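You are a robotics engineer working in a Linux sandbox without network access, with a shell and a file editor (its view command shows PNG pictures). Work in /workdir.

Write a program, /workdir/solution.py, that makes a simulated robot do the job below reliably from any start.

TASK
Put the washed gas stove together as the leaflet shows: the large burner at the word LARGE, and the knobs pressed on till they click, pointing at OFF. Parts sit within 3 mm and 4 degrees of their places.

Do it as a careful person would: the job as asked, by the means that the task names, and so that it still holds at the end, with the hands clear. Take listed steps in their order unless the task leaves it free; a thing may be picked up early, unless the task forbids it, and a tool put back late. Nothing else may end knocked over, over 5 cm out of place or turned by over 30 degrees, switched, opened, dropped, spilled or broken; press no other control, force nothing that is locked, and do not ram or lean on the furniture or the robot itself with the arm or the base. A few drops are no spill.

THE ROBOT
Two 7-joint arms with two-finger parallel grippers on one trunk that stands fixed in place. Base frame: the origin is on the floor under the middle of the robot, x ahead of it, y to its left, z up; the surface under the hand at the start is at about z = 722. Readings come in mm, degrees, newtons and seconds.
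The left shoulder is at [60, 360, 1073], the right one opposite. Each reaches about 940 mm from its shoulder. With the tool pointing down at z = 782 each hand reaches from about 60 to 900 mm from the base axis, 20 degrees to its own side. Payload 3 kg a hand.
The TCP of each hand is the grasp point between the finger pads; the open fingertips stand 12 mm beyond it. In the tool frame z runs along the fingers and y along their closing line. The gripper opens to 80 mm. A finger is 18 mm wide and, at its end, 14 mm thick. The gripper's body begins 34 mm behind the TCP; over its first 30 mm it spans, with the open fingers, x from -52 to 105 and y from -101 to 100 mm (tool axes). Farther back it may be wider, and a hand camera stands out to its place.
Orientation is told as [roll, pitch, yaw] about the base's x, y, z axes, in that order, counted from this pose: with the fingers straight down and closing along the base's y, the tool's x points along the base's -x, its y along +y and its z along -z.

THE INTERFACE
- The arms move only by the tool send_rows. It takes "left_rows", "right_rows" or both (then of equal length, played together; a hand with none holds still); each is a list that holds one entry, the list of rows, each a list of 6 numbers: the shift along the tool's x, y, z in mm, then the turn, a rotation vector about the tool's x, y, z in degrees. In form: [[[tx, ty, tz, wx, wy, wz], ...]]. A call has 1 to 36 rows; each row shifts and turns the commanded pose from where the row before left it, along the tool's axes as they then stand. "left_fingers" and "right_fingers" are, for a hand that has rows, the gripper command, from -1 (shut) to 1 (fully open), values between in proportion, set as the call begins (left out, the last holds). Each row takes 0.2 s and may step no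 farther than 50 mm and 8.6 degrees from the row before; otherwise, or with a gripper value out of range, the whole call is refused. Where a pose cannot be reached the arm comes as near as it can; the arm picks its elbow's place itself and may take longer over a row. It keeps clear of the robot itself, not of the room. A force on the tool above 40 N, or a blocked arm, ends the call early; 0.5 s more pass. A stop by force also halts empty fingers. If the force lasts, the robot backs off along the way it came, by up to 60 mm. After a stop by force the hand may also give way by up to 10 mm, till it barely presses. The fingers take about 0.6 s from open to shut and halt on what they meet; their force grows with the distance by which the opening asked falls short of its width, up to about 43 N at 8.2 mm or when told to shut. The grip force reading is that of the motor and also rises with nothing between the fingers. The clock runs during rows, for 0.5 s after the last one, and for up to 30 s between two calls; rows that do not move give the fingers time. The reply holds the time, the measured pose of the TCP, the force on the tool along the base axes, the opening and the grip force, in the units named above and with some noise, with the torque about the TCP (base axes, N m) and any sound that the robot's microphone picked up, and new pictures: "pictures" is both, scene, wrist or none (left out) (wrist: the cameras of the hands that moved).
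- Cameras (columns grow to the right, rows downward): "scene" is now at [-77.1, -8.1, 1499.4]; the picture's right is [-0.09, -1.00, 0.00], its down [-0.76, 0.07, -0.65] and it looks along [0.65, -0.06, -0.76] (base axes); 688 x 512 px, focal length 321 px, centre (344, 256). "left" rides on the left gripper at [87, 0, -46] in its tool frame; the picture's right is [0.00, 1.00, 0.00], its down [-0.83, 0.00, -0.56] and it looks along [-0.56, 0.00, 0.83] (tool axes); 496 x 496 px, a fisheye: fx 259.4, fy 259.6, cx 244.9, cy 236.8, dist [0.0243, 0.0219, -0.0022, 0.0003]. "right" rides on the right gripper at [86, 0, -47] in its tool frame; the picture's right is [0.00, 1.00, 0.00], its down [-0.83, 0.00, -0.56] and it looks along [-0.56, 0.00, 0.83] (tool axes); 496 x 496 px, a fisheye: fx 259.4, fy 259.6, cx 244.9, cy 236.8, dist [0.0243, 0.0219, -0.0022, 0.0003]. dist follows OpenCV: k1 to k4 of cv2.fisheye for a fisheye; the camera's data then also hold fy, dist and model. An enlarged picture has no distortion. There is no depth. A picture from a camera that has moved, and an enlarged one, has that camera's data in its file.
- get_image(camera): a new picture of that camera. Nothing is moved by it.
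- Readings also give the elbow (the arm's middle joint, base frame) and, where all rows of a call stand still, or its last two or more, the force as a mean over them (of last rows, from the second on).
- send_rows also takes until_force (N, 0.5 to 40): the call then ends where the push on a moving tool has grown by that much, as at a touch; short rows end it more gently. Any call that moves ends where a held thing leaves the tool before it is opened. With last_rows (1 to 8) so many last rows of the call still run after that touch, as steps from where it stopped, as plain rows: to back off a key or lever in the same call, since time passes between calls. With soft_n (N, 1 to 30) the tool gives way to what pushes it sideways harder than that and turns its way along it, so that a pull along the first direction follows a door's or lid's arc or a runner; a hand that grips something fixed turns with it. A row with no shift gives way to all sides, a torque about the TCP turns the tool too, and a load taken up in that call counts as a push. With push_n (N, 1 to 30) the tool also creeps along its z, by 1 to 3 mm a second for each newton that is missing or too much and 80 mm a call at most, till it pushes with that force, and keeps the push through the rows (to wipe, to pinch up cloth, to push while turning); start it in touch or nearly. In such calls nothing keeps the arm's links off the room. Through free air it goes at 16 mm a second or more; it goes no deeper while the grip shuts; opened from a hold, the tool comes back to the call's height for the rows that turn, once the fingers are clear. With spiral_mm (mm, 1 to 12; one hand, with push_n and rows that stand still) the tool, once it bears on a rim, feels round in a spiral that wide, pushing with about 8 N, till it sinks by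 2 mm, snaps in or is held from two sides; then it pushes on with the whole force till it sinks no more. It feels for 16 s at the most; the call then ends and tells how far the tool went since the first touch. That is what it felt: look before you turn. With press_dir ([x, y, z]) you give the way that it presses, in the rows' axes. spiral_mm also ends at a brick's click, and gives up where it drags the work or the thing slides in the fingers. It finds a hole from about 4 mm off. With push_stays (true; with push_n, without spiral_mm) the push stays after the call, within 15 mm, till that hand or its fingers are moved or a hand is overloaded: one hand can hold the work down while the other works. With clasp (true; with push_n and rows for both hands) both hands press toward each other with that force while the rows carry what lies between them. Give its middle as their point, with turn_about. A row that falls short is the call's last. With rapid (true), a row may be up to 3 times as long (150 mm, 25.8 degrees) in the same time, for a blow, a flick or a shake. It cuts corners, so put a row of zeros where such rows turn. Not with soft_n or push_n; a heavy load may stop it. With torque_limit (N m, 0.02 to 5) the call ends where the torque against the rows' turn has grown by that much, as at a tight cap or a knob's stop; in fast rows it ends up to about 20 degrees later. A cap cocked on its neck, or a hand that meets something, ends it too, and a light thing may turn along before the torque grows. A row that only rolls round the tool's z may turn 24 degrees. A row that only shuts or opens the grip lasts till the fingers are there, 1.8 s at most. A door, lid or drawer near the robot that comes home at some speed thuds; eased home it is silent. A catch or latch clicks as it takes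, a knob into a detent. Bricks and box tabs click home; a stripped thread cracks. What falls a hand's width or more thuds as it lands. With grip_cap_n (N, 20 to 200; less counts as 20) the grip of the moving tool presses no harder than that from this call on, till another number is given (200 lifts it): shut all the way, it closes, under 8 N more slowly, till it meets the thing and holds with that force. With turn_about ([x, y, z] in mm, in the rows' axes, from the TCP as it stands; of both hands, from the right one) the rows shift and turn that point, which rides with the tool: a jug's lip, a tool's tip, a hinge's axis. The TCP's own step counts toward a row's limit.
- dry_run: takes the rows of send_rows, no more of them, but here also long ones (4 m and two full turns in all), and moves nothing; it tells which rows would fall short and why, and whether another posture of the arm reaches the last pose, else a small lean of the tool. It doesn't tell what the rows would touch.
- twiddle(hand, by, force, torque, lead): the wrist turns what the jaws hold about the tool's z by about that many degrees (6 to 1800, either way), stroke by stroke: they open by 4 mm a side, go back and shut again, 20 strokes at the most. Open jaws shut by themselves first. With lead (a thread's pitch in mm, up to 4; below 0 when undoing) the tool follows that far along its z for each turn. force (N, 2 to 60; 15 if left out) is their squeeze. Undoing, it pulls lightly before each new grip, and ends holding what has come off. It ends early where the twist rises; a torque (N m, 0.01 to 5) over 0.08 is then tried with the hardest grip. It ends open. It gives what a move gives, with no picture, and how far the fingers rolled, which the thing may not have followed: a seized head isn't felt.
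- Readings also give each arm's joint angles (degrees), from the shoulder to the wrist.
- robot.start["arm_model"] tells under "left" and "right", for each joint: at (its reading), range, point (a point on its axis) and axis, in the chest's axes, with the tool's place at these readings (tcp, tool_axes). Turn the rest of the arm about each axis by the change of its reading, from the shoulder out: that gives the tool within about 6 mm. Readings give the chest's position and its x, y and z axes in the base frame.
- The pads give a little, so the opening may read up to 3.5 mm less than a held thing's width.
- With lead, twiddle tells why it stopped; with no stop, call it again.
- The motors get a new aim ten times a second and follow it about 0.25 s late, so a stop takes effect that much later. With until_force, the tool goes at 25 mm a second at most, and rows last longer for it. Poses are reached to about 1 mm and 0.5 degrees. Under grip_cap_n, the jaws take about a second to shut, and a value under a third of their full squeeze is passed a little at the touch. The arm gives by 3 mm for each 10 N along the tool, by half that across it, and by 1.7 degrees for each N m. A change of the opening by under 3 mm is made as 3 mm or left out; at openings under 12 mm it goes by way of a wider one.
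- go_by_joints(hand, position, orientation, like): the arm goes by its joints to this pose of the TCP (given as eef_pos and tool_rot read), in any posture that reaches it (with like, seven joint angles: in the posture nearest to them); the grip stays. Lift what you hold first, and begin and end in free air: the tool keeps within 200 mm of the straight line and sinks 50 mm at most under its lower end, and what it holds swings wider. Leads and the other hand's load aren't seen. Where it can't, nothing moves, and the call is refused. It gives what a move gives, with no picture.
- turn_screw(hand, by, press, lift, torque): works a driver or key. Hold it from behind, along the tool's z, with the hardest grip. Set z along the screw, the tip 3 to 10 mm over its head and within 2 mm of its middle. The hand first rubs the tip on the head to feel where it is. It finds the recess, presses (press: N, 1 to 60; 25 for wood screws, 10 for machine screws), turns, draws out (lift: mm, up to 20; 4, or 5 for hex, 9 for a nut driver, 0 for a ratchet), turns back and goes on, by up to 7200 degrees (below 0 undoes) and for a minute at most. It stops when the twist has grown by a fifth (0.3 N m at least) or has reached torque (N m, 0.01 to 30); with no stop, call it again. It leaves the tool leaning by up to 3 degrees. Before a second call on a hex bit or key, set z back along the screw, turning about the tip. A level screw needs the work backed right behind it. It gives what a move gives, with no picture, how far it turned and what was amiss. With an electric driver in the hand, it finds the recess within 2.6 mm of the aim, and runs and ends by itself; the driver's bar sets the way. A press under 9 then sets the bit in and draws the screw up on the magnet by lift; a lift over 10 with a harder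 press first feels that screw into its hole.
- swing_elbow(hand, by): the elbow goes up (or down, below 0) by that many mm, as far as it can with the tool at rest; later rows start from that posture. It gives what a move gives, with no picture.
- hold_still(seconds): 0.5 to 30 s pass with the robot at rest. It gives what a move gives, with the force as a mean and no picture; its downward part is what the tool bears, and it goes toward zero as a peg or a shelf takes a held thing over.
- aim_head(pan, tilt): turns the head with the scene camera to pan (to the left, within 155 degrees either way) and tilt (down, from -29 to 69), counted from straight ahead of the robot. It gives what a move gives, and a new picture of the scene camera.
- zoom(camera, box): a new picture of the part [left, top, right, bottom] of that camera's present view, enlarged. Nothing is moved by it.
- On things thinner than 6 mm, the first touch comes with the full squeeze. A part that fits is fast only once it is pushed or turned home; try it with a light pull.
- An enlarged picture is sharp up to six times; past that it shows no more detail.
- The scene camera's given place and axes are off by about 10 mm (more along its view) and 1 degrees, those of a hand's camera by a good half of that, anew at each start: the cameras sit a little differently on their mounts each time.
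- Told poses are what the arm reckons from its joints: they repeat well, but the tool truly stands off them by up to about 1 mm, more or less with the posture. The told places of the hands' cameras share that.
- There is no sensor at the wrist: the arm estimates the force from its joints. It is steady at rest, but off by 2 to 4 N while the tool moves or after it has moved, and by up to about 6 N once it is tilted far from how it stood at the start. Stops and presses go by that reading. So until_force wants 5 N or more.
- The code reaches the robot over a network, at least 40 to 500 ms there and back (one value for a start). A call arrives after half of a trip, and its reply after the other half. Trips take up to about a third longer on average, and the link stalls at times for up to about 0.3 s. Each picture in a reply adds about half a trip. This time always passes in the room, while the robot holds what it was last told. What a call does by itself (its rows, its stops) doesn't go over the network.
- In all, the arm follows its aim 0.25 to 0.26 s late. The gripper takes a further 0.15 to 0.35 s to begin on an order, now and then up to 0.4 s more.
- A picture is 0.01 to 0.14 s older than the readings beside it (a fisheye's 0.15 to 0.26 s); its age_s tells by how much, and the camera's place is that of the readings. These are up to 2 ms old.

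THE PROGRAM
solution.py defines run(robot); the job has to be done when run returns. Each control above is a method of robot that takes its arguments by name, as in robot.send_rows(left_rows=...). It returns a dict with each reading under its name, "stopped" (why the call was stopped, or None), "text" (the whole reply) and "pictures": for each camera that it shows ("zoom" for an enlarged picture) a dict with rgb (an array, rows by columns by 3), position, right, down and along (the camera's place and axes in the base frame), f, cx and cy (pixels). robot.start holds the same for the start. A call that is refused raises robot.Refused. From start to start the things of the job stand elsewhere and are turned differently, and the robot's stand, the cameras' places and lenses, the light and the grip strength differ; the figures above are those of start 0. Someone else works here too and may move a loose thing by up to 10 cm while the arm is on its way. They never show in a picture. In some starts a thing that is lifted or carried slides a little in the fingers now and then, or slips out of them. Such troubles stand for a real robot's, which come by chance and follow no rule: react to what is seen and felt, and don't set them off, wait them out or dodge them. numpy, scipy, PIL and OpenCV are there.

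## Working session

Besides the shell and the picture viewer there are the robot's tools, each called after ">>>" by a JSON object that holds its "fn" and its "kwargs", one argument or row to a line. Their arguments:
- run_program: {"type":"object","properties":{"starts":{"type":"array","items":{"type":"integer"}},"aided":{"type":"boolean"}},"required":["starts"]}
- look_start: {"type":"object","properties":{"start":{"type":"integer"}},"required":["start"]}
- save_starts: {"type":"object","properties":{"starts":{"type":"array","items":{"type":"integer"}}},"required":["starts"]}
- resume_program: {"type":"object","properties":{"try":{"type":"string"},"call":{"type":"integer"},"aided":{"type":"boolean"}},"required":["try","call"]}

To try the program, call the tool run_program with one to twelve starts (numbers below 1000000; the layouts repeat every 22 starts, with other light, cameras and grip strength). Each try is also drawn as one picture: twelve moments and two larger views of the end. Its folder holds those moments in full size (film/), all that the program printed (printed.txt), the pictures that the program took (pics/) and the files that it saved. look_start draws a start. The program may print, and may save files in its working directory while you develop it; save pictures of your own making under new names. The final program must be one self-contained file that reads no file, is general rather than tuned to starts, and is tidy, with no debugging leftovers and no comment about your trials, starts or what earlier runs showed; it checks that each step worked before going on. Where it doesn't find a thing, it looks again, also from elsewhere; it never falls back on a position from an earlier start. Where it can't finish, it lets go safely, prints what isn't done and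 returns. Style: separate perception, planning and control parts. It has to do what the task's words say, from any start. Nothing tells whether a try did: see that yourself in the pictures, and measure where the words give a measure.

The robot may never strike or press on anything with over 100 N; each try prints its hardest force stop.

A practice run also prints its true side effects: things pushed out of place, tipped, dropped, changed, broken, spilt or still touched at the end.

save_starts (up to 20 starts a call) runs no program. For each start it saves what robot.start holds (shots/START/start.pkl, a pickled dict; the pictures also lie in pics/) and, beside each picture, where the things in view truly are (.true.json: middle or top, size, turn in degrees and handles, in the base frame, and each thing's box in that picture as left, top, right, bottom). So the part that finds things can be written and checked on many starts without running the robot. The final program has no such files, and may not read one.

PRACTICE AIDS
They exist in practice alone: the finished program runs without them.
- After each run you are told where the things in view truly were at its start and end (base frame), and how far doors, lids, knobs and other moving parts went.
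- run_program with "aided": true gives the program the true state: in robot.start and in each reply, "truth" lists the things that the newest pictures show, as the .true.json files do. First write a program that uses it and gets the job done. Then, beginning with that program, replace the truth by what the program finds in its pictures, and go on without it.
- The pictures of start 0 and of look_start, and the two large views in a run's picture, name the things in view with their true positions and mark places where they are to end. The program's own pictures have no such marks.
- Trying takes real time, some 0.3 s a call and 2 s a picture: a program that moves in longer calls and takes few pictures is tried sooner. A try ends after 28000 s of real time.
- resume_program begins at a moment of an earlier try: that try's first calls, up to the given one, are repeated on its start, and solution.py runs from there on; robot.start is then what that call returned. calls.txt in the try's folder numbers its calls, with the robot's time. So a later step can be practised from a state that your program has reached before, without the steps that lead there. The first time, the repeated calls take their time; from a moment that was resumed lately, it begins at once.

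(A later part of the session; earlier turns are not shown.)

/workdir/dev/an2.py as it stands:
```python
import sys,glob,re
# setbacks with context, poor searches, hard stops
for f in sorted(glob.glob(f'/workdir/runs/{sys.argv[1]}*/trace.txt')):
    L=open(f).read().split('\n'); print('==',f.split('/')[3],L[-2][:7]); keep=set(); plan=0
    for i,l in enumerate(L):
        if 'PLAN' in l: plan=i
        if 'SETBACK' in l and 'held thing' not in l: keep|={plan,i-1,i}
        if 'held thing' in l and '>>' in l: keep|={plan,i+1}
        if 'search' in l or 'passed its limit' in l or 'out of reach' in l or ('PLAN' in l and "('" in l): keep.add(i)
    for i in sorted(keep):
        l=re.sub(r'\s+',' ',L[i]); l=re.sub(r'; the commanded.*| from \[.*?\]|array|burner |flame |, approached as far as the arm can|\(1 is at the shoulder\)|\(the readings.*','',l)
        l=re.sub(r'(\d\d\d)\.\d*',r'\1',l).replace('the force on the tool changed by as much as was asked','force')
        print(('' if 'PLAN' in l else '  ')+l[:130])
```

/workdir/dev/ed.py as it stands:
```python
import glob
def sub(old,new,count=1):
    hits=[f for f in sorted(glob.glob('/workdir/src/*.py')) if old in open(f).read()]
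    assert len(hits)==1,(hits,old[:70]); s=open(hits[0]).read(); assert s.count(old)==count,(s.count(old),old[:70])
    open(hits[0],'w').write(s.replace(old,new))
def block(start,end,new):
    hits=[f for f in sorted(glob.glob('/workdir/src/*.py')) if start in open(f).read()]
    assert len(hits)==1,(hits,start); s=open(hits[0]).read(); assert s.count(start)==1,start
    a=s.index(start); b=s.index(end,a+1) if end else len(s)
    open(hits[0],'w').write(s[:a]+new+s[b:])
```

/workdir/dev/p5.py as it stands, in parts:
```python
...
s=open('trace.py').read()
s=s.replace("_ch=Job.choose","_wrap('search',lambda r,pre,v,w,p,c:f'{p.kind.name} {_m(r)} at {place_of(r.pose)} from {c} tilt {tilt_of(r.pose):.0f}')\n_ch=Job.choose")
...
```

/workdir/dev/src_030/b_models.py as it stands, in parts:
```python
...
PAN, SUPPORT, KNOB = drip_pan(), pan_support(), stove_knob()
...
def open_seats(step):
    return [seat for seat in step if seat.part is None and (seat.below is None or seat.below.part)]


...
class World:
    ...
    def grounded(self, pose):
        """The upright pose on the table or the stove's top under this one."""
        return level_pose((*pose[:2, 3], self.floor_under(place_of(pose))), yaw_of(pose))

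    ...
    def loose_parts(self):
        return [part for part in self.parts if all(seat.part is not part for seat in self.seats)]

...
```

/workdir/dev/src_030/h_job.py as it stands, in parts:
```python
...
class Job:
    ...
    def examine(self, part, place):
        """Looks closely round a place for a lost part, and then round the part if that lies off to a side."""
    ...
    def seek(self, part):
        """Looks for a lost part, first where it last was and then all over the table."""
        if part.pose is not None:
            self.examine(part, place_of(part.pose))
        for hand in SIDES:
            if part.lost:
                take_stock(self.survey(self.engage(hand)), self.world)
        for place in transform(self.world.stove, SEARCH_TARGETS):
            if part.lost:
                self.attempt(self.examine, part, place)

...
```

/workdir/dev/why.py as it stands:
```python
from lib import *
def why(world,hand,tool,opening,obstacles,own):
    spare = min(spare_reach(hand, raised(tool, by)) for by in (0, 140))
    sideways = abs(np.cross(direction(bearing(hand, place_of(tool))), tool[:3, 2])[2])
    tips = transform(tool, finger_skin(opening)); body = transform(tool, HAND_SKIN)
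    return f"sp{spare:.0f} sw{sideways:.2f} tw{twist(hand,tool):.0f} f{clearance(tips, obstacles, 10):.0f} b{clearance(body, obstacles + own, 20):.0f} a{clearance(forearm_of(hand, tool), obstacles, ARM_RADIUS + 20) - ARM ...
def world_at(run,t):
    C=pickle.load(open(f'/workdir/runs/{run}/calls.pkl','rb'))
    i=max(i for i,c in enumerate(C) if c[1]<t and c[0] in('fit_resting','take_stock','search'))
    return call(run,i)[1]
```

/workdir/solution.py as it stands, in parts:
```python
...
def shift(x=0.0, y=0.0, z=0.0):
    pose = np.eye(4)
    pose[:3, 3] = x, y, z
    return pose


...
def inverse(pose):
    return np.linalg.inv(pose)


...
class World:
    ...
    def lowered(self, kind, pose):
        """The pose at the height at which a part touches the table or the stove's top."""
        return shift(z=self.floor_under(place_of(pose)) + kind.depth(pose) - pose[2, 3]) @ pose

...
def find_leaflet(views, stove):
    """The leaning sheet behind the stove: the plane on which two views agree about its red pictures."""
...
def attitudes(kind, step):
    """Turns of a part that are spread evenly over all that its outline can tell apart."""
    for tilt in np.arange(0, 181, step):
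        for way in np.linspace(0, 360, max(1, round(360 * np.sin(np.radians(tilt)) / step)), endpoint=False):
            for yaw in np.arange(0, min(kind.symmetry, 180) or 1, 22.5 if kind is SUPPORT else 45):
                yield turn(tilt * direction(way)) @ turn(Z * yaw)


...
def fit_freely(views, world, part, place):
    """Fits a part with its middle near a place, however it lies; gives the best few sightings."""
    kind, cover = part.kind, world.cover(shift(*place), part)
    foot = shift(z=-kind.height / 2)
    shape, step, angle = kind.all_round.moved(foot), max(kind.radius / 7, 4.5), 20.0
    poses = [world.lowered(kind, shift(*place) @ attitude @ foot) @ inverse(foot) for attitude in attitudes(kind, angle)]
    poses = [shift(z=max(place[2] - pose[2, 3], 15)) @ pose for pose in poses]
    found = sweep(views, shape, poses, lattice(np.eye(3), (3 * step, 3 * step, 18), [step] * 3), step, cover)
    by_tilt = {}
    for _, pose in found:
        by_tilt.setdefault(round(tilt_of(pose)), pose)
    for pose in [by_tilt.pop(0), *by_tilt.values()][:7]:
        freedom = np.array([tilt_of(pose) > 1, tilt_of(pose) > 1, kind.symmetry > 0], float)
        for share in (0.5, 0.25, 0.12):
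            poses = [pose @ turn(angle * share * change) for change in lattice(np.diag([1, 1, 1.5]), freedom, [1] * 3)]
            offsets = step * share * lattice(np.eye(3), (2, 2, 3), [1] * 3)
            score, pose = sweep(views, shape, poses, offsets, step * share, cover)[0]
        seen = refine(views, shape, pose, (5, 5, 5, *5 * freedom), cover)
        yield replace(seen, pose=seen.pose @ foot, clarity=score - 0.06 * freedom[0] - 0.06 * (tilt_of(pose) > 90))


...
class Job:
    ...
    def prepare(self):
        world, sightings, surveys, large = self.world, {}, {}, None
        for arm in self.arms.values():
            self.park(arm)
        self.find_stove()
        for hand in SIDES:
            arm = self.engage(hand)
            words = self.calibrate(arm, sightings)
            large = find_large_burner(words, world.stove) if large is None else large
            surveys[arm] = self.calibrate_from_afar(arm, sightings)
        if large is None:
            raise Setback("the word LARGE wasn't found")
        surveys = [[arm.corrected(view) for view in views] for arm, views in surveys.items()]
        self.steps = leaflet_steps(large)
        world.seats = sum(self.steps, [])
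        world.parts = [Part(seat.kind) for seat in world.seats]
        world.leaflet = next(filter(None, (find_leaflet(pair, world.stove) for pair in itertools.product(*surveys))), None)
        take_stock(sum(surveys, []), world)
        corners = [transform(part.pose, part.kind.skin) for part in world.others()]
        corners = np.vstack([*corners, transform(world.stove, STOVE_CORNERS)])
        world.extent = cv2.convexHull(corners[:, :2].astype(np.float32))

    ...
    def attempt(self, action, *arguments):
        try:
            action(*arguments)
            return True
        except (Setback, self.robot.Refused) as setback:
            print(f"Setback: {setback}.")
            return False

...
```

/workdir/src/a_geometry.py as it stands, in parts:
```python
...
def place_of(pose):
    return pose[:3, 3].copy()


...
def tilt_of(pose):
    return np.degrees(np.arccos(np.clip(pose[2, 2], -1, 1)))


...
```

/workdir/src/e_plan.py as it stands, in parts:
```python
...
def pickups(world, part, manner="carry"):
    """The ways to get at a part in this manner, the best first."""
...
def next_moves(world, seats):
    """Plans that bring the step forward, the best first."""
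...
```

```bash
cd /workdir/dev && sed -n 113,224p ../runs/030_start119/trace.txt | cut -c1-190 | grep -v ">>" | tail -75; cat > q1.py <<'E'
from why import *
W=world_at('030_start119',2708)
for p in W.loose_parts(): print(p.kind.name,p.lost,None if p.pose is None else (place_of(p.pose),tilt_of(p.pose)))
for p in W.loose_parts():
    if p.kind is KNOB:
        p.lost=False
        print(len(pickups(W,p)))
print([ (s.name,s.part is None) for s in W.seats[-3:]])
for pl in itertools.islice(next_moves(W,open_seats(W.steps[5])),5): print(pl.hand,pl.manner,pl.cost,pl.seat and pl.seat.name)
E
python q1.py
```

```text
1620.3 #104 search pan support 0.16+0.09 at [ 611.4 -828.6  717.7] from [ 590.4 -551.   720.5] tilt 0
1671.0 #105 search pan support 0.24+0.03 at [ 802.8 -645.2  800.4] from [ 866.6 -504.9  720.5] tilt 138
1671.0 SETBACK no pan support is in sight and within reach
1707.1 #106 fit_resting pan support 0.70+0.62 [-0.3 -0.3 -0.2][-0.3 -0.2  0. ]
1711.7 #107 fit_resting pan support 0.63+0.56 [-0.3 -0.5 -0.6][ 0.2 -0.3  0.2]
1715.7 #108 fit_resting small burner cap 0.93+0.79 [-0.6  2.   0.4][-1.5 -0.3  0. ]
1719.1 #109 fit_resting small burner cap 0.81+0.83 [-1.1  1.5  0.7][-0.9 -1.3  0. ]
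1722.4 #110 fit_resting large burner cap 0.81+0.78 [ 0.7 -1.5  0.8][ 1.3  1.1 -0. ]
1741.9 #111 search pan support 0.14+-0.06 at [ 754.3 -649.4  812.8] from [ 440.9 -510.   720.5] tilt 92
1795.9 #112 take_stock 0 seen; lost ['pan support'] moved []
1820.9 #113 take_stock 3 seen; lost ['pan support'] moved []
1849.3 #114 search pan support 0.38+0.02 at [613.2  70.8 805.5] from [432.5 395.9 720.5] tilt 0
1885.3 UNWIND left 44.4 [ -4. -32.   2. 150.   1.  62.  73.] None
1906.2 #115 search pan support 0.25+0.06 at [1048.6  441.5  775.7] from [708.6 442.  720.5] tilt 56
1959.8 #116 search pan support 0.45+0.23 at [ 542.9 -257.4  800.8] from [511.4 -77.5 792.5] tilt 0
2010.2 #117 search pan support 0.22+0.09 at [617.2 -75.3 824.8] from [787.6 -31.5 720.5] tilt 0
2063.6 #118 search pan support 0.46+0.27 at [ 827.3 -900.3  754.6] from [ 590.4 -551.   720.5] tilt 28
2114.8 #119 search pan support 0.18+0.10 at [ 883.7 -954.1  720.1] from [ 827.3 -900.3  720.5] tilt 0
2167.5 #120 search pan support 0.28+0.05 at [ 915.9 -810.5  792. ] from [ 866.6 -504.9  720.5] tilt 80
2167.5 SETBACK no pan support is in sight and within reach
2205.3 #121 fit_resting pan support 0.71+0.63 [ 0.2 -0.3 -0.2][-0.2 -0.3  0. ]
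2209.9 #122 fit_resting pan support 0.66+0.53 [-0.5 -0.4 -0.5][ 0.3 -0.3  0.2]
2213.9 #123 fit_resting small burner cap 0.94+0.78 [-0.6  1.9  0.4][-1.4 -0.   0. ]
2217.2 #124 fit_resting small burner cap 0.90+0.80 [-0.6  1.4  0.6][-1. -1. -0.]
2220.5 #125 fit_resting large burner cap 0.81+0.77 [ 0.9 -1.3  0.8][1.5 1.  0. ]
2240.0 #126 search pan support 0.09+-0.01 at [ 769.7 -590.6  788.9] from [ 440.9 -510.   720.5] tilt 80
2293.9 #127 take_stock 0 seen; lost ['pan support'] moved []
2315.0 #128 take_stock 3 seen; lost ['pan support'] moved []
2339.1 #129 search pan support 0.31+0.19 at [456.7 173.1 832.3] from [432.5 395.9 720.5] tilt 21
2391.4 #130 search pan support 0.38+0.18 at [767.8 720.3 792.2] from [708.6 442.  720.5] tilt 90
2432.8 UNWIND left 56.9 [-70. -25.   0. 144.   0.  61. -70.] None
2448.6 #131 search pan support 0.47+0.23 at [ 542.2 -257.4  801.3] from [511.4 -77.5 792.5] tilt 0
2484.9 UNWIND right 73.8 [ 26.  -4.   2. 124.   0.  61. -74.] None
2504.8 #132 search pan support 0.21+0.13 at [613.5 -57.2 820.7] from [787.6 -31.5 720.5] tilt 0
2556.5 #133 search pan support 0.44+0.15 at [ 622.3 -869.8  795.3] from [ 590.4 -551.   720.5] tilt 158
2607.2 #134 search pan support 0.15+-0.02 at [1240.1 -595.9  746.1] from [ 866.6 -504.9  720.5] tilt 22
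2607.2 SETBACK no pan support is in sight and within reach
2643.3 #135 fit_resting pan support 0.72+0.64 [-0.1 -0.3 -0.3][-0.2 -0.2 -0. ]
2647.9 #136 fit_resting pan support 0.61+0.52 [-0.2 -0.8 -0.6][ 0.2 -0.2  0.1]
2651.9 #137 fit_resting small burner cap 0.93+0.76 [-0.3  2.   0.4][-1.2 -0.1 -0. ]
2655.2 #138 fit_resting small burner cap 0.81+0.83 [-1.   1.3  0.7][-0.9 -1.2 -0. ]
2658.6 #139 fit_resting large burner cap 0.81+0.80 [ 1.  -1.5  0.7][ 1.9  1.  -0. ]
2658.6 PLAN right knob [ 761.2 -599.8  720.5] pitch 10 cost 54 middle spindle
2667.5 #140 take_stock 2 seen; lost ['pan support'] moved []
2674.4 #141 fit_resting knob 0.93+0.76 [ 0.3  0.1 -0.8][0.4 0.2 1.5]
2676.7    routes 1 [array([ 141., -557.,  189.]), array([-112.,   -0.,  189.])]
2684.3 #142 fit_held 1.00+0.82 [-0.5  0.  -0. ][ 0. -0. -0.]
2684.3 #143 fit_guide 0.96+0.63 [-0.6 -0.5  0. ]
2692.2    felt True [-0.2  0.1  0.7] [-1.  -0.9  1.5]
2695.0    at [419.8, -92.8, 825.9] [0.0, 9.9, 9.6] F [-4.3, -0.7, 12.7] o 11.2 [ 30.  14.   6. 141.   5.  34.  22.]
2696.4    at [419.7, -93.2, 826.0] [0.0, 9.9, 9.6] F [-0.5, 1.2, 4.0] o 11.2 [ 29.  14.   6. 141.   5.  34.  21.]
2700.7    at [419.3, -92.6, 825.0] [-0.1, 9.8, 9.6] F [-5.8, -1.3, 21.7] o 11.2 [ 30.  15.   6. 141.   5.  34.  22.]
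2702.1    at [419.2, -92.6, 825.0] [0.0, 9.8, 9.6] F [-0.7, 2.0, 6.1] o 11.2 [ 29.  15.   6. 141.   5.  33.  22.]
2707.9 #144 fit_resting knob 0.81+0.60 [-0.3  0.3 -0.3][ 0.5 -0.1  1.1]
2707.9 SETBACK no knob is in sight and within reach
2712.4 #145 fit_resting knob 0.84+0.59 [-0.2  0.1 -0.1][ 0.2 -0.8  0.3]
2717.0 #146 fit_resting pan support 0.70+0.62 [-0.4 -0.3 -0.2][-0.2 -0.2 -0. ]
2721.6 #147 fit_resting pan support 0.65+0.54 [-0.2 -0.5 -0.6][ 0.2 -0.3  0.2]
2727.4 #148 fit_resting small burner cap 0.88+0.79 [-0.8  2.2  0.5][-1.2 -0.2 -0. ]
2732.4 #149 fit_resting small burner cap 0.85+0.82 [-0.9  1.5  0.6][-0.7 -1.3  0. ]
2735.8 #150 fit_resting large burner cap 0.81+0.78 [ 0.6 -1.4  0.8][1.5 1.1 0. ]
2755.2 #151 search knob 0.95+0.79 at [ 612.  -563.4  718.8] from [ 612.9 -563.7  720.5] tilt 0
2783.4 #152 search knob 0.95+0.82 at [ 490.9 -653.2  719. ] from [ 491.3 -653.1  720.5] tilt 0
2783.4 SETBACK no knob is in sight and within reach
2799.5 #153 fit_resting knob 0.88+0.59 [-0.1  0.5 -0.2][ 0.4 -0.7  0.8]
2804.1 #154 fit_resting pan support 0.69+0.61 [-0.2 -0.3 -0.3][-0.3 -0.2 -0. ]
2810.3 #155 fit_resting pan support 0.64+0.52 [-0.1 -0.8 -0.6][ 0.2 -0.3  0.2]
2814.3 #156 fit_resting small burner cap 0.88+0.79 [-0.5  1.9  0.5][-1.5 -0.3  0. ]
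2817.6 #157 fit_resting small burner cap 0.84+0.80 [-0.8  1.4  0.7][-1.  -1.5  0. ]
2821.0 #158 fit_resting large burner cap 0.78+0.81 [ 0.7 -1.5  0.8][1.6 0.8 0. ]
2840.6 #159 search knob 0.96+0.81 at [ 612.  -563.4  719. ] from [ 612.  -563.4  720.5] tilt 0
2869.6 #160 search knob 0.93+0.81 at [ 490.8 -653.2  718.9] from [ 490.9 -653.2  720.5] tilt 0
2869.6 SETBACK no knob is in sight and within reach
2886.8 #161 fit_resting knob 0.83+0.58 [-0.4  0.3 -0.1][-0.3 -0.7  0.4]
2891.4 #162 fit_resting pan support 0.70+0.65 [-0.3 -0.1 -0.2][-0.2 -0.2 -0. ]
pan support True (array([ 440.88, -509.98,  871.37]), 0.22360670692763843)
knob False (array([ 612.92, -563.7 ,  720.46]), 0.0)
knob False (array([ 491.31, -653.09,  720.46]), 0.0)
0
0
[('left spindle', True), ('middle spindle', False), ('right spindle', True)]
right tip 224.7998389514363 None
right tip 237.33470198842036 None
right tip 234.72640383346317 None
right tip 245.57019926316025 None
right tip 248.98215318252116 None
```

```bash
cd /workdir/dev && python - <<'E'
from ed import *
sub('''        if part.pose is not None:
            self.examine(part, place_of(part.pose))
''','''        if part.pose is not None:
            part.pose = self.world.grounded(part.pose)
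            self.examine(part, place_of(part.pose))
''')
E
cd /workdir; awk 'length>120{print FILENAME": "FNR": "length}' src/*.py; sleep 150; tail -9 dev/plansim.log
```

```text
src/d_scene.py: 216: 121
src/h_job.py: 143: 123
10 L0m L0l L0r | L0m L0r L0l | L0l R0r R0m | L0m L0r L0l | R0r R0m L0l | R0m R10l R0r | 16s
11 L0m L10l L0r | L0r L10m L18l | R0r R0m R0l | L0m L0r L0l | R0r R0m R0l | R0r R0l R0m | 21s
13 L0l L10m L0r | L0l L0r L0m | L0r L0l L24m | L0m L0l L0r | L0m R0r L0l | L0l(96) R0r L10m(127) | 20s
14 L0r L33hook60 L24l L0m | R33pinch70 R24m L29l L37pinch80 L18r | R0m R0r R10l | L10m L0r L0l | R0r R0m R0l | R0r R0l R0m | 22s
15 L0l L33hook130 L10r L0m | L10l L29pinch140 L18r R0carry854 L37rake516 pull140>848 L24m | R0m R10r R18l | L0m L10r L0l | L10l R0m R0r | R0r R0m R0l | 26s
17 L0m L0r L0l | L0l L0r L0m | R0m L0l R0r | L0l L0r L24m | R0m R42hook130 R0r L0l | R0r R0m R0l | 18s
18 L0r L0l L10m | L0l L0r L0m | R0r R0m R0l | L0m L0r L0l | R0r R0m R0l | R0r R0l R0m | 17s
19 L0m L24r L0l | R0m R0r L10l | R0m R0r R0l | L0r L0m L0l | R0r R0m R0l | R0l R0r R0m | 21s
20 L0m L10l L0r | L0l L0r L0m | R0m L10l R18r | L0l L0r L0m | R0r R10l R0m | R0r R0l R0m | 19s
```

```bash
cd /workdir/dev && python - <<'E'
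from ed import *
sub('''    poses = [world.lowered(kind, shift(*place) @ attitude @ foot) @ inverse(foot) for attitude in attitudes(kind, angle)]
''','''    poses = [world.lowered(kind, shift(*place) @ tumble @ foot) @ inverse(foot) for tumble in attitudes(kind, angle)]
''')
sub('''        world.leaflet = next(filter(None, (find_leaflet(pair, world.stove) for pair in itertools.product(*surveys))), None)
''','''        leaflets = (find_leaflet(pair, world.stove) for pair in itertools.product(*surveys))
        world.leaflet = next(filter(None, leaflets), None)
''')
sub('''        except (Setback, self.robot.Refused) as setback:
''','''        except (Setback, self.robot.Refused, ValueError, cv2.error) as setback:
''')
E
cd /workdir; tail -3 dev/plansim.log; cat src/*.py dev/trace.py > solution.py; python -c "import solution"; cp -r src dev/src_031
```

```text
18 L0r L0l L10m | L0l L0r L0m | R0r R0m R0l | L0m L0r L0l | R0r R0m R0l | R0r R0l R0m | 17s
19 L0m L24r L0l | R0m R0r L10l | R0m R0r R0l | L0r L0m L0l | R0r R0m R0l | R0l R0r R0m | 21s
20 L0m L10l L0r | L0l L0r L0m | R0m L10l R18r | L0l L0r L0m | R0r R10l R0m | R0r R0l R0m | 19s
```

>>> {"fn": "run_program", "kwargs": {
  "starts": [118,119,121,125,126,127,128,130,131]
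}}

```text
start 118: the program ran to its end; ended at 887 s after 460 calls; force stops 0; side effects: none; picture: runs/031_start118/film.png
truly, at the start (base frame, mm): drip pan middle [370.0, 648.0, 728.0], turned -90.0 degrees; large burner base middle [753.0, 540.0, 738.0], turned -90.0 degrees; large flame ring middle [748.0, 179.0, 730.0], turned -67.0 degrees; large burner cap middle [313.0, 804.0, 730.0], turned -39.0 degrees; pan support middle [407.0, -102.0, 752.0], turned -89.0 degrees; drip pan middle [556.0, 657.0, 728.0], turned -86.0 degrees; small burner base middle [752.0, 404.0, 738.0], turned -63.0 degrees; small flame ring middle [754.0, 82.0, 730.0], turned 166.0 degrees; small burner cap middle [497.0, 801.0, 730.0], turned -121.0 degrees; pan support middle [614.0, -115.0, 752.0], turned -85.0 degrees; drip pan middle [863.0, 687.0, 728.0], turned 16.0 degrees; small burner base middle [755.0, 282.0, 738.0], turned 22.0 degrees; small flame ring middle [762.0, -30.0, 730.0], turned 86.0 degrees; small burner cap middle [681.0, 708.0, 730.0], turned -159.0 degrees; pan support middle [840.0, -193.0, 752.0], turned 40.0 degrees; stove knob middle [412.0, -305.0, 736.0], turned 54.0 degrees
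truly, at the end (base frame, mm): drip pan middle [478.0, 469.0, 800.0], turned -73.0 degrees; large burner base middle [478.0, 469.0, 812.0], turned -88.0 degrees; large flame ring middle [478.0, 469.0, 832.0], turned 40.0 degrees; large burner cap middle [478.0, 470.0, 841.0], turned -82.0 degrees; pan support middle [478.0, 468.0, 827.0], turned 2.0 degrees; drip pan middle [493.0, 89.0, 800.0], turned -114.0 degrees; small burner base middle [570.0, 283.0, 812.0], turned 29.0 degrees; small flame ring middle [571.0, 283.0, 832.0], turned -87.0 degrees; small burner cap middle [571.0, 283.0, 841.0], turned -179.0 degrees; pan support middle [571.0, 284.0, 827.0], turned -88.0 degrees; drip pan middle [570.0, 283.0, 800.0], turned 168.0 degrees; small burner base middle [493.0, 89.0, 812.0], turned 85.0 degrees; small flame ring middle [492.0, 88.0, 832.0], turned 44.0 degrees; small burner cap middle [492.0, 89.0, 841.0], turned 143.0 degrees; pan support middle [492.0, 89.0, 827.0], turned 92.0 degrees; stove knob middle [391.0, 341.0, 810.0], turned -88.0 degrees
Setback: the small burner cap is no longer where it was seen.
The stove is put together.

start 119: the program ran to its end; ended at 973 s after 429 calls; force stops 0; side effects: none; picture: runs/031_start119/film.png
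truly, at the start (base frame, mm): drip pan middle [431.0, 334.0, 727.0], turned 168.0 degrees; large burner base middle [773.0, 116.0, 737.0], turned 99.0 degrees; large flame ring middle [800.0, -111.0, 729.0], turned -95.0 degrees; large burner cap middle [390.0, 541.0, 729.0], turned -69.0 degrees; pan support middle [442.0, -510.0, 751.0], turned -46.0 degrees; drip pan middle [609.0, 540.0, 727.0], turned 106.0 degrees; small burner base middle [855.0, 253.0, 737.0], turned -65.0 degrees; small flame ring middle [787.0, -207.0, 729.0], turned 42.0 degrees; small burner cap middle [711.0, 232.0, 729.0], turned 20.0 degrees; pan support middle [736.0, -436.0, 751.0], turned -177.0 degrees; drip pan middle [744.0, 370.0, 727.0], turned -78.0 degrees; small burner base middle [796.0, -10.0, 737.0], turned -12.0 degrees; small flame ring middle [889.0, -291.0, 729.0], turned -106.0 degrees; small burner cap middle [302.0, 515.0, 729.0], turned 36.0 degrees; pan support middle [913.0, -455.0, 751.0], turned 104.0 degrees; stove knob middle [492.0, -653.0, 735.0], turned 80.0 degrees
truly, at the end (base frame, mm): drip pan middle [595.0, -64.0, 799.0], turned 132.0 degrees; large burner base middle [480.0, 110.0, 811.0], turned 49.0 degrees; large flame ring middle [480.0, 110.0, 831.0], turned -145.0 degrees; large burner cap middle [480.0, 111.0, 840.0], turned -135.0 degrees; pan support middle [595.0, -64.0, 826.0], turned 10.0 degrees; drip pan middle [480.0, 111.0, 799.0], turned 55.0 degrees; small burner base middle [596.0, -62.0, 811.0], turned -72.0 degrees; small flame ring middle [543.0, -264.0, 831.0], turned -53.0 degrees; small burner cap middle [595.0, -61.0, 840.0], turned 57.0 degrees; pan support middle [544.0, -264.0, 826.0], turned -171.0 degrees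; drip pan middle [543.0, -265.0, 799.0], turned -124.0 degrees; small burner base middle [543.0, -264.0, 811.0], turned -33.0 degrees; small flame ring middle [595.0, -62.0, 831.0], turned -82.0 degrees; small burner cap middle [543.0, -264.0, 840.0], turned 139.0 degrees; pan support middle [480.0, 111.0, 826.0], turned 9.0 degrees; stove knob middle [410.0, -28.0, 809.0], turned -81.0 degrees
The stove is put together.

start 121: the program ran to its end; ended at 915 s after 443 calls; force stops 0; side effects: none; picture: runs/031_start121/film.png
truly, at the start (base frame, mm): drip pan middle [429.0, 592.0, 726.0], turned 0.0 degrees; large burner base middle [851.0, 468.0, 735.0], turned 119.0 degrees; large flame ring middle [750.0, 115.0, 727.0], turned -166.0 degrees; large burner cap middle [489.0, 812.0, 727.0], turned -87.0 degrees; pan support middle [345.0, -190.0, 750.0], turned -81.0 degrees; drip pan middle [616.0, 548.0, 726.0], turned -96.0 degrees; small burner base middle [764.0, 359.0, 735.0], turned 139.0 degrees; small flame ring middle [761.0, 24.0, 727.0], turned -87.0 degrees; small burner cap middle [661.0, 686.0, 727.0], turned -47.0 degrees; pan support middle [543.0, -207.0, 750.0], turned -87.0 degrees; drip pan middle [818.0, 652.0, 726.0], turned -105.0 degrees; small burner base middle [787.0, 227.0, 735.0], turned -74.0 degrees; small flame ring middle [691.0, -88.0, 727.0], turned -12.0 degrees; small burner cap middle [734.0, 510.0, 727.0], turned -11.0 degrees; pan support middle [808.0, -260.0, 750.0], turned -51.0 degrees; stove knob middle [270.0, -445.0, 733.0], turned -92.0 degrees
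truly, at the end (base frame, mm): drip pan middle [564.0, 176.0, 798.0], turned -22.0 degrees; large burner base middle [501.0, 375.0, 809.0], turned 112.0 degrees; large flame ring middle [502.0, 375.0, 829.0], turned -67.0 degrees; large burner cap middle [502.0, 376.0, 838.0], turned -139.0 degrees; pan support middle [563.0, 177.0, 825.0], turned -6.0 degrees; drip pan middle [458.0, -3.0, 798.0], turned -118.0 degrees; small burner base middle [564.0, 176.0, 809.0], turned -123.0 degrees; small flame ring middle [458.0, -3.0, 829.0], turned -154.0 degrees; small burner cap middle [564.0, 176.0, 838.0], turned -99.0 degrees; pan support middle [503.0, 374.0, 825.0], turned -6.0 degrees; drip pan middle [502.0, 375.0, 798.0], turned -126.0 degrees; small burner base middle [458.0, -3.0, 809.0], turned -126.0 degrees; small flame ring middle [564.0, 176.0, 829.0], turned -94.0 degrees; small burner cap middle [457.0, -3.0, 838.0], turned -93.0 degrees; pan support middle [457.0, -3.0, 825.0], turned -7.0 degrees; stove knob middle [388.0, 197.0, 807.0], turned -97.0 degrees
The stove is put together.

start 125: the program ran to its end; ended at 1123 s after 499 calls; force stops 0; side effects: none; picture: runs/031_start125/film.png
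truly, at the start (base frame, mm): drip pan middle [509.0, 337.0, 733.0], turned 170.0 degrees; large burner base middle [854.0, 166.0, 743.0], turned 15.0 degrees; large flame ring middle [891.0, -474.0, 735.0], turned -152.0 degrees; large burner cap middle [600.0, 505.0, 734.0], turned -48.0 degrees; pan support middle [427.0, -499.0, 757.0], turned -112.0 degrees; drip pan middle [684.0, 268.0, 733.0], turned -90.0 degrees; small burner base middle [889.0, 45.0, 743.0], turned 160.0 degrees; small flame ring middle [858.0, -221.0, 735.0], turned -90.0 degrees; small burner cap middle [717.0, 509.0, 734.0], turned -153.0 degrees; pan support middle [614.0, -551.0, 757.0], turned -104.0 degrees; drip pan middle [982.0, 342.0, 733.0], turned 42.0 degrees; small burner base middle [984.0, 110.0, 743.0], turned -76.0 degrees; small flame ring middle [804.0, -316.0, 735.0], turned 101.0 degrees; small burner cap middle [749.0, 401.0, 734.0], turned -109.0 degrees; pan support middle [814.0, -662.0, 757.0], turned -167.0 degrees; stove knob middle [415.0, -694.0, 741.0], turned 126.0 degrees
truly, at the end (base frame, mm): drip pan middle [657.0, -115.0, 805.0], turned 135.0 degrees; large burner base middle [588.0, 81.0, 817.0], turned 10.0 degrees; large flame ring middle [589.0, 81.0, 837.0], turned -109.0 degrees; large burner cap middle [588.0, 81.0, 845.0], turned -82.0 degrees; pan support middle [556.0, -296.0, 832.0], turned -95.0 degrees; drip pan middle [587.0, 82.0, 805.0], turned -110.0 degrees; small burner base middle [557.0, -297.0, 817.0], turned 125.0 degrees; small flame ring middle [657.0, -115.0, 837.0], turned -73.0 degrees; small burner cap middle [558.0, -296.0, 845.0], turned -38.0 degrees; pan support middle [588.0, 81.0, 832.0], turned 85.0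 degrees; drip pan middle [555.0, -297.0, 805.0], turned -5.0 degrees; small burner base middle [657.0, -115.0, 817.0], turned -86.0 degrees; small flame ring middle [557.0, -296.0, 837.0], turned -9.0 degrees; small burner cap middle [657.0, -114.0, 845.0], turned -153.0 degrees; pan support middle [658.0, -114.0, 832.0], turned -95.0 degrees; stove knob middle [485.0, -35.0, 815.0], turned -94.0 degrees
The stove is put together.

start 126: the program ran to its end; ended at 833 s after 424 calls; force stops 0; side effects: none; picture: runs/031_start126/film.png
truly, at the start (base frame, mm): drip pan middle [292.0, 498.0, 718.0], turned 6.0 degrees; large burner base middle [722.0, 366.0, 727.0], turned -24.0 degrees; large flame ring middle [762.0, -22.0, 719.0], turned -49.0 degrees; large burner cap middle [326.0, 641.0, 719.0], turned 73.0 degrees; pan support middle [446.0, -353.0, 742.0], turned -165.0 degrees; drip pan middle [500.0, 455.0, 718.0], turned -83.0 degrees; small burner base middle [729.0, 190.0, 727.0], turned 74.0 degrees; small flame ring middle [777.0, -344.0, 719.0], turned -168.0 degrees; small burner cap middle [583.0, 646.0, 719.0], turned -46.0 degrees; pan support middle [644.0, -344.0, 742.0], turned -65.0 degrees; drip pan middle [775.0, 591.0, 718.0], turned -155.0 degrees; small burner base middle [773.0, -132.0, 727.0], turned -84.0 degrees; small flame ring middle [843.0, -219.0, 719.0], turned -178.0 degrees; small burner cap middle [455.0, 590.0, 719.0], turned 55.0 degrees; pan support middle [914.0, -400.0, 742.0], turned -1.0 degrees; stove knob middle [417.0, -496.0, 725.0], turned 67.0 degrees
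truly, at the end (base frame, mm): drip pan middle [500.0, -147.0, 790.0], turned -76.0 degrees; large burner base middle [445.0, 228.0, 802.0], turned -46.0 degrees; large flame ring middle [445.0, 229.0, 821.0], turned -85.0 degrees; large burner cap middle [446.0, 229.0, 830.0], turned 6.0 degrees; pan support middle [501.0, -147.0, 817.0], turned -172.0 degrees; drip pan middle [557.0, 54.0, 790.0], turned -119.0 degrees; small burner base middle [501.0, -146.0, 802.0], turned 112.0 degrees; small flame ring middle [557.0, 53.0, 821.0], turned -130.0 degrees; small burner cap middle [557.0, 54.0, 830.0], turned -112.0 degrees; pan support middle [558.0, 55.0, 817.0], turned -82.0 degrees; drip pan middle [445.0, 229.0, 790.0], turned 169.0 degrees; small burner base middle [556.0, 53.0, 802.0], turned -149.0 degrees; small flame ring middle [501.0, -146.0, 821.0], turned -169.0 degrees; small burner cap middle [501.0, -146.0, 830.0], turned -26.0 degrees; pan support middle [444.0, 228.0, 817.0], turned 98.0 degrees; stove knob middle [382.0, 28.0, 799.0], turned -81.0 degrees
The stove is put together.

start 127: the program ran to its end; ended at 1037 s after 478 calls; force stops 0; side effects: none; picture: runs/031_start127/film.png
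truly, at the start (base frame, mm): drip pan middle [393.0, 420.0, 720.0], turned -80.0 degrees; large burner base middle [704.0, 335.0, 730.0], turned 70.0 degrees; large flame ring middle [763.0, 48.0, 722.0], turned 65.0 degrees; large burner cap middle [545.0, 439.0, 721.0], turned -2.0 degrees; pan support middle [454.0, -359.0, 744.0], turned 161.0 degrees; drip pan middle [668.0, 694.0, 720.0], turned -40.0 degrees; small burner base middle [704.0, 231.0, 730.0], turned -72.0 degrees; small flame ring middle [773.0, -50.0, 722.0], turned -70.0 degrees; small burner cap middle [489.0, 573.0, 721.0], turned 167.0 degrees; pan support middle [669.0, -341.0, 744.0], turned -150.0 degrees; drip pan middle [724.0, 481.0, 720.0], turned -80.0 degrees; small burner base middle [724.0, 145.0, 730.0], turned -93.0 degrees; small flame ring middle [791.0, -160.0, 722.0], turned 106.0 degrees; small burner cap middle [232.0, 497.0, 721.0], turned -67.0 degrees; pan support middle [943.0, -236.0, 744.0], turned -168.0 degrees; stove knob middle [457.0, -569.0, 728.0], turned -118.0 degrees
truly, at the end (base frame, mm): drip pan middle [522.0, -137.0, 792.0], turned -147.0 degrees; large burner base middle [456.0, 237.0, 804.0], turned 139.0 degrees; large flame ring middle [456.0, 238.0, 824.0], turned 147.0 degrees; large burner cap middle [457.0, 238.0, 832.0], turned -22.0 degrees; pan support middle [457.0, 237.0, 819.0], turned -170.0 degrees; drip pan middle [457.0, 238.0, 792.0], turned -97.0 degrees; small burner base middle [573.0, 65.0, 804.0], turned 13.0 degrees; small flame ring middle [522.0, -136.0, 824.0], turned -165.0 degrees; small burner cap middle [522.0, -136.0, 832.0], turned 87.0 degrees; pan support middle [573.0, 66.0, 819.0], turned -170.0 degrees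; drip pan middle [573.0, 65.0, 792.0], turned -116.0 degrees; small burner base middle [522.0, -136.0, 804.0], turned -38.0 degrees; small flame ring middle [573.0, 66.0, 824.0], turned 56.0 degrees; small burner cap middle [573.0, 66.0, 832.0], turned -132.0 degrees; pan support middle [522.0, -137.0, 819.0], turned -170.0 degrees; stove knob middle [387.0, 99.0, 802.0], turned -80.0 degrees
Setback: the hand met something on its way to the drip pan.
The stove is put together.

start 128: the program ran to its end; ended at 1084 s after 583 calls; force stops 0; side effects: none; picture: runs/031_start128/film.png
truly, at the start (base frame, mm): drip pan middle [351.0, 407.0, 731.0], turned -97.0 degrees; large burner base middle [744.0, 245.0, 740.0], turned -91.0 degrees; large flame ring middle [730.0, -84.0, 732.0], turned -97.0 degrees; large burner cap middle [321.0, 550.0, 732.0], turned 115.0 degrees; pan support middle [366.0, -446.0, 755.0], turned 173.0 degrees; drip pan middle [588.0, 374.0, 731.0], turned -98.0 degrees; small burner base middle [697.0, 108.0, 740.0], turned -154.0 degrees; small flame ring middle [733.0, -179.0, 732.0], turned -87.0 degrees; small burner cap middle [419.0, 547.0, 732.0], turned -159.0 degrees; pan support middle [575.0, -414.0, 755.0], turned -91.0 degrees; drip pan middle [801.0, 408.0, 731.0], turned 44.0 degrees; small burner base middle [737.0, 18.0, 740.0], turned -79.0 degrees; small flame ring middle [744.0, -272.0, 732.0], turned -95.0 degrees; small burner cap middle [473.0, 627.0, 732.0], turned -48.0 degrees; pan support middle [809.0, -485.0, 755.0], turned 152.0 degrees; stove knob middle [318.0, -623.0, 738.0], turned -71.0 degrees
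truly, at the end (base frame, mm): drip pan middle [528.0, -17.0, 803.0], turned -142.0 degrees; large burner base middle [440.0, 173.0, 814.0], turned -120.0 degrees; large flame ring middle [441.0, 172.0, 834.0], turned -37.0 degrees; large burner cap middle [440.0, 173.0, 843.0], turned 55.0 degrees; pan support middle [528.0, -17.0, 830.0], turned -179.0 degrees; drip pan middle [440.0, 172.0, 803.0], turned -127.0 degrees; small burner base middle [528.0, -17.0, 814.0], turned -93.0 degrees; small flame ring middle [528.0, -17.0, 834.0], turned -57.0 degrees; small burner cap middle [528.0, -18.0, 843.0], turned 142.0 degrees; pan support middle [447.0, -208.0, 830.0], turned -89.0 degrees; drip pan middle [446.0, -208.0, 803.0], turned -15.0 degrees; small burner base middle [446.0, -209.0, 814.0], turned -138.0 degrees; small flame ring middle [447.0, -209.0, 834.0], turned -64.0 degrees; small burner cap middle [447.0, -209.0, 843.0], turned -137.0 degrees; pan support middle [440.0, 173.0, 830.0], turned -179.0 degrees; stove knob middle [352.0, -84.0, 812.0], turned -89.0 degrees
Setback: the pan support is no longer where it was seen.
Setback: the right arm was stopped (stopped in row 24 (right hand): the held thing left the tool; the commanded pose is now the measured one).
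Setback: the right arm was stopped (stopped in row 19 (right hand): the held thing left the tool; the commanded pose is now the measured one).
The stove is put together.

start 130: the program ran to its end; ended at 1001 s after 477 calls; force stops 0; side effects: none; picture: runs/031_start130/film.png
truly, at the start (base frame, mm): drip pan middle [365.0, 480.0, 725.0], turned -174.0 degrees; large burner base middle [803.0, 387.0, 735.0], turned -56.0 degrees; large flame ring middle [808.0, 45.0, 727.0], turned -60.0 degrees; large burner cap middle [645.0, 710.0, 727.0], turned -71.0 degrees; pan support middle [477.0, -335.0, 749.0], turned -78.0 degrees; drip pan middle [589.0, 527.0, 725.0], turned -69.0 degrees; small burner base middle [783.0, 266.0, 735.0], turned 78.0 degrees; small flame ring middle [876.0, -222.0, 727.0], turned -141.0 degrees; pan support middle [668.0, -371.0, 749.0], turned -3.0 degrees; drip pan middle [814.0, 631.0, 725.0], turned -121.0 degrees; small burner base middle [801.0, 150.0, 735.0], turned -75.0 degrees; small flame ring middle [820.0, -134.0, 727.0], turned -97.0 degrees; small burner cap middle [410.0, 727.0, 727.0], turned 81.0 degrees; pan support middle [905.0, -358.0, 749.0], turned 4.0 degrees; stove knob middle [420.0, -459.0, 733.0], turned -161.0 degrees; stove knob middle [454.0, -537.0, 733.0], turned -86.0 degrees
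truly, at the end (base frame, mm): drip pan middle [536.0, -95.0, 797.0], turned 117.0 degrees; large burner base middle [496.0, 282.0, 809.0], turned -65.0 degrees; large flame ring middle [496.0, 283.0, 829.0], turned -38.0 degrees; large burner cap middle [496.0, 283.0, 838.0], turned -110.0 degrees; pan support middle [601.0, 104.0, 824.0], turned -84.0 degrees; drip pan middle [600.0, 104.0, 797.0], turned -109.0 degrees; small burner base middle [536.0, -94.0, 809.0], turned 23.0 degrees; small flame ring middle [536.0, -94.0, 829.0], turned 106.0 degrees; small burner cap middle [599.0, 104.0, 838.0], turned 97.0 degrees; pan support middle [537.0, -95.0, 824.0], turned 6.0 degrees; drip pan middle [495.0, 283.0, 797.0], turned -145.0 degrees; small burner base middle [600.0, 104.0, 809.0], turned -113.0 degrees; small flame ring middle [600.0, 103.0, 829.0], turned -151.0 degrees; small burner cap middle [536.0, -93.0, 838.0], turned -3.0 degrees; pan support middle [495.0, 283.0, 824.0], turned 96.0 degrees; stove knob middle [417.0, 149.0, 807.0], turned -84.0 degrees
Setback: the right arm was stopped (stopped in row 7 (right hand): the held thing left the tool; the commanded pose is now the measured one).
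The stove is put together.

start 131: the program ran to its end; ended at 874 s after 446 calls; force stops 0; side effects: none; picture: runs/031_start131/film.png
truly, at the start (base frame, mm): drip pan middle [397.0, 472.0, 728.0], turned -79.0 degrees; large burner base middle [768.0, 355.0, 737.0], turned -10.0 degrees; large flame ring middle [785.0, 23.0, 729.0], turned -178.0 degrees; large burner cap middle [691.0, 652.0, 729.0], turned -170.0 degrees; pan support middle [455.0, -327.0, 752.0], turned -92.0 degrees; drip pan middle [619.0, 494.0, 728.0], turned -73.0 degrees; small burner base middle [787.0, 213.0, 737.0], turned -46.0 degrees; small flame ring middle [778.0, -60.0, 729.0], turned -78.0 degrees; small burner cap middle [535.0, 645.0, 729.0], turned -32.0 degrees; pan support middle [654.0, -337.0, 752.0], turned -81.0 degrees; drip pan middle [825.0, 518.0, 728.0], turned 81.0 degrees; small burner base middle [760.0, 117.0, 737.0], turned 109.0 degrees; small flame ring middle [808.0, -150.0, 729.0], turned -154.0 degrees; small burner cap middle [364.0, 639.0, 729.0], turned -8.0 degrees; pan support middle [935.0, -331.0, 752.0], turned -7.0 degrees; stove knob middle [511.0, -451.0, 735.0], turned 86.0 degrees
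truly, at the end (base frame, mm): drip pan middle [518.0, -133.0, 800.0], turned -150.0 degrees; large burner base middle [489.0, 246.0, 811.0], turned -20.0 degrees; large flame ring middle [488.0, 246.0, 831.0], turned -173.0 degrees; large burner cap middle [489.0, 246.0, 840.0], turned 149.0 degrees; pan support middle [518.0, -132.0, 827.0], turned -85.0 degrees; drip pan middle [488.0, 246.0, 800.0], turned -68.0 degrees; small burner base middle [518.0, -135.0, 811.0], turned -102.0 degrees; small flame ring middle [588.0, 63.0, 831.0], turned -164.0 degrees; small burner cap middle [519.0, -136.0, 840.0], turned -117.0 degrees; pan support middle [588.0, 62.0, 827.0], turned -85.0 degrees; drip pan middle [588.0, 62.0, 800.0], turned 41.0 degrees; small burner base middle [588.0, 62.0, 811.0], turned -172.0 degrees; small flame ring middle [518.0, -135.0, 831.0], turned -150.0 degrees; small burner cap middle [589.0, 63.0, 840.0], turned -79.0 degrees; pan support middle [488.0, 246.0, 827.0], turned 95.0 degrees; stove knob middle [407.0, 114.0, 809.0], turned -85.0 degrees
Setback: the hand met something on its way to the drip pan.
The stove is put together.
```

```bash
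cd /workdir/dev; ls ../runs/031_start131; python an2.py 031; grep -c "heard: pop" ../runs/031_*/trace.txt; tail -n1 ../runs/031_*/trace.txt | grep stove; cat plansim.log | tail -3
```

```text
calls.pkl
calls.txt
film
film.png
pics
printed.txt
solution.py
trace.txt
== 031_start118  886.9 
 436 PLAN left small cap [682 709 721] pitch 0 cost 10 right burner
   450 #47 fit_resting small cap 0.32+0.03 [ 0.3 -0. -0.1][ 0.6 0.5 -0. ]
   450 SETBACK the small cap is no longer where it was seen
   474 #51 search small cap 1.00+0.91 at [711 648 719] tilt 0
== 031_start119  972.8 
== 031_start121  915.0 
== 031_start125 1122.9 
 180 PLAN left drip pan [982 342 726] pitch 33 cost -61 ('hook', ([852, 344, 726]))
 326 PLAN left small base [889 44.5 726] pitch 29 cost 14 ('pinch', ([867, 182, 726]))
 403 PLAN right pan support [ 613 -550 726] pitch 0 cost 1 ('carry', ([474, 291, 726]))
 448 PLAN left pan support [474 291 726] pitch 37 cost -43 ('rake', ([967, 134, 728]))
   524 #38 search small base 0.79+0.75 at [887 182 725] tilt 0
== 031_start126  832.8 
== 031_start127 1036.9 
 175 PLAN left drip pan [393 419 713] pitch 0 cost 12 right burner
   189 at [393, 420, 734] [-0.2, -0.1, -49.6] F [-0.2, -1.2, 1.5] o 71.3 [-11. 23. -1. 161 -9. -4. -53.]
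   189 SETBACK the hand met something on its way to the drip pan
   210 #8 search drip pan 0.66+0.53 at [401 506 713] tilt 0
   248 #9 search drip pan 0.68+0.56 at [401 506 713] tilt 0
 708 PLAN right pan support [ 942 -236 713] pitch 42 cost -43 ('hook', ([ 814, -254, 713]))
== 031_start128 1084.2 
 585 PLAN right pan support [ 365 -447 723] pitch 0 cost 3 middle burner
   598 #72 fit_resting pan support 0.32+0.02 [-1.1 1.9 0.2][ 0.3 -0.1 0.1]
   598 SETBACK the pan support is no longer where it was seen
   632 #78 search pan support 0.86+0.78 at [ 351 -520 723] tilt 0
 677 PLAN right knob [ 507 -612 723] pitch 0 cost 11 left spindle
   697 at [464, -327, 907] [-0.1, -0.3, -9.4] F [-0.7, -1.1, 1.9] o 0.0 [ 120 17. -111 154 27. 35. -6.]
   739 #92 search knob 0.92+0.80 at [ 473 -351 723] tilt 0
 837 PLAN right knob [ 476 -347 723] pitch 24 cost 212 ('tip', ([ 560, -526, 725]))
 845 PLAN right knob [ 473 -350 723] pitch 10 cost 179 ('tip', ([ 560, -526, 726]))
   868 at [554, -494, 897] [0.1, -1.6, 38.0] F [1.1, 0.3, -0.6] o 27.6 [ 18. 12. -33. 135 14. 35. -63.]
   911 #114 search knob 0.90+0.67 at [ 539 -469 745] tilt 125
 911 PLAN right knob [ 539 -469 745] pitch 156 cost 43 ('pass', ([ 520 , 0. , 1173]))
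== 031_start130 1000.7 
 669 PLAN right pan support [ 478 -335 718] pitch 0 cost 3 middle burner
   688 at [609, -285, 804] [0.4, 0.1, 56.8] F [-0.8, -1.3, 1.1] o 0.0 [ 12. 27. -4. 125 4. 28. -52.]
   745 #79 search pan support 0.87+0.78 at [ 517 -325 718] tilt 0
== 031_start131  874.3 
 127 PLAN left drip pan [619 494 720] pitch 0 cost 11 left burner
   140 at [619, 494, 746] [-0.2, 0.2, -31.8] F [-1.7, -1.1, 0.5] o 71.1 [-27. 39. 12. 118 -18. 25. -33.]
   140 SETBACK the hand met something on its way to the drip pan
   153 #2 search drip pan 0.72+0.59 at [584 428 720] tilt 0
../runs/031_start118/trace.txt:0
../runs/031_start119/trace.txt:0
../runs/031_start121/trace.txt:0
../runs/031_start125/trace.txt:0
../runs/031_start126/trace.txt:0
../runs/031_start127/trace.txt:0
../runs/031_start128/trace.txt:0
../runs/031_start130/trace.txt:0
../runs/031_start131/trace.txt:0
 886.9 stove [505.2 280.7 793.2] 2.12
 972.8 stove [531.2 -74.2 792.2] 9.48
 915.0 stove [499.  183.8 790.9] -6.54
1122.9 stove [ 591.7 -109.7  798.2] -4.72
 832.8 stove [492.5  43.5 782.4] 8.43
1036.9 stove [508.6  53.4 785.6] 9.86
1084.2 stove [463.3 -18.1 795.5] 0.77
1000.7 stove [536.5  95.4 790.3] 6.14
 874.3 stove [523.6  57.3 792.4] 4.41
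18 L0r L0l L10m | L0l L0r L0m | R0r R0m R0l | L0m L0r L0l | R0r R0m R0l | R0r R0l R0m | 17s
19 L0m L24r L0l | R0m R0r L10l | R0m R0r R0l | L0r L0m L0l | R0r R0m R0l | R0l R0r R0m | 21s
20 L0m L10l L0r | L0l L0r L0m | R0m L10l R18r | L0l L0r L0m | R0r R10l R0m | R0r R0l R0m | 19s
```

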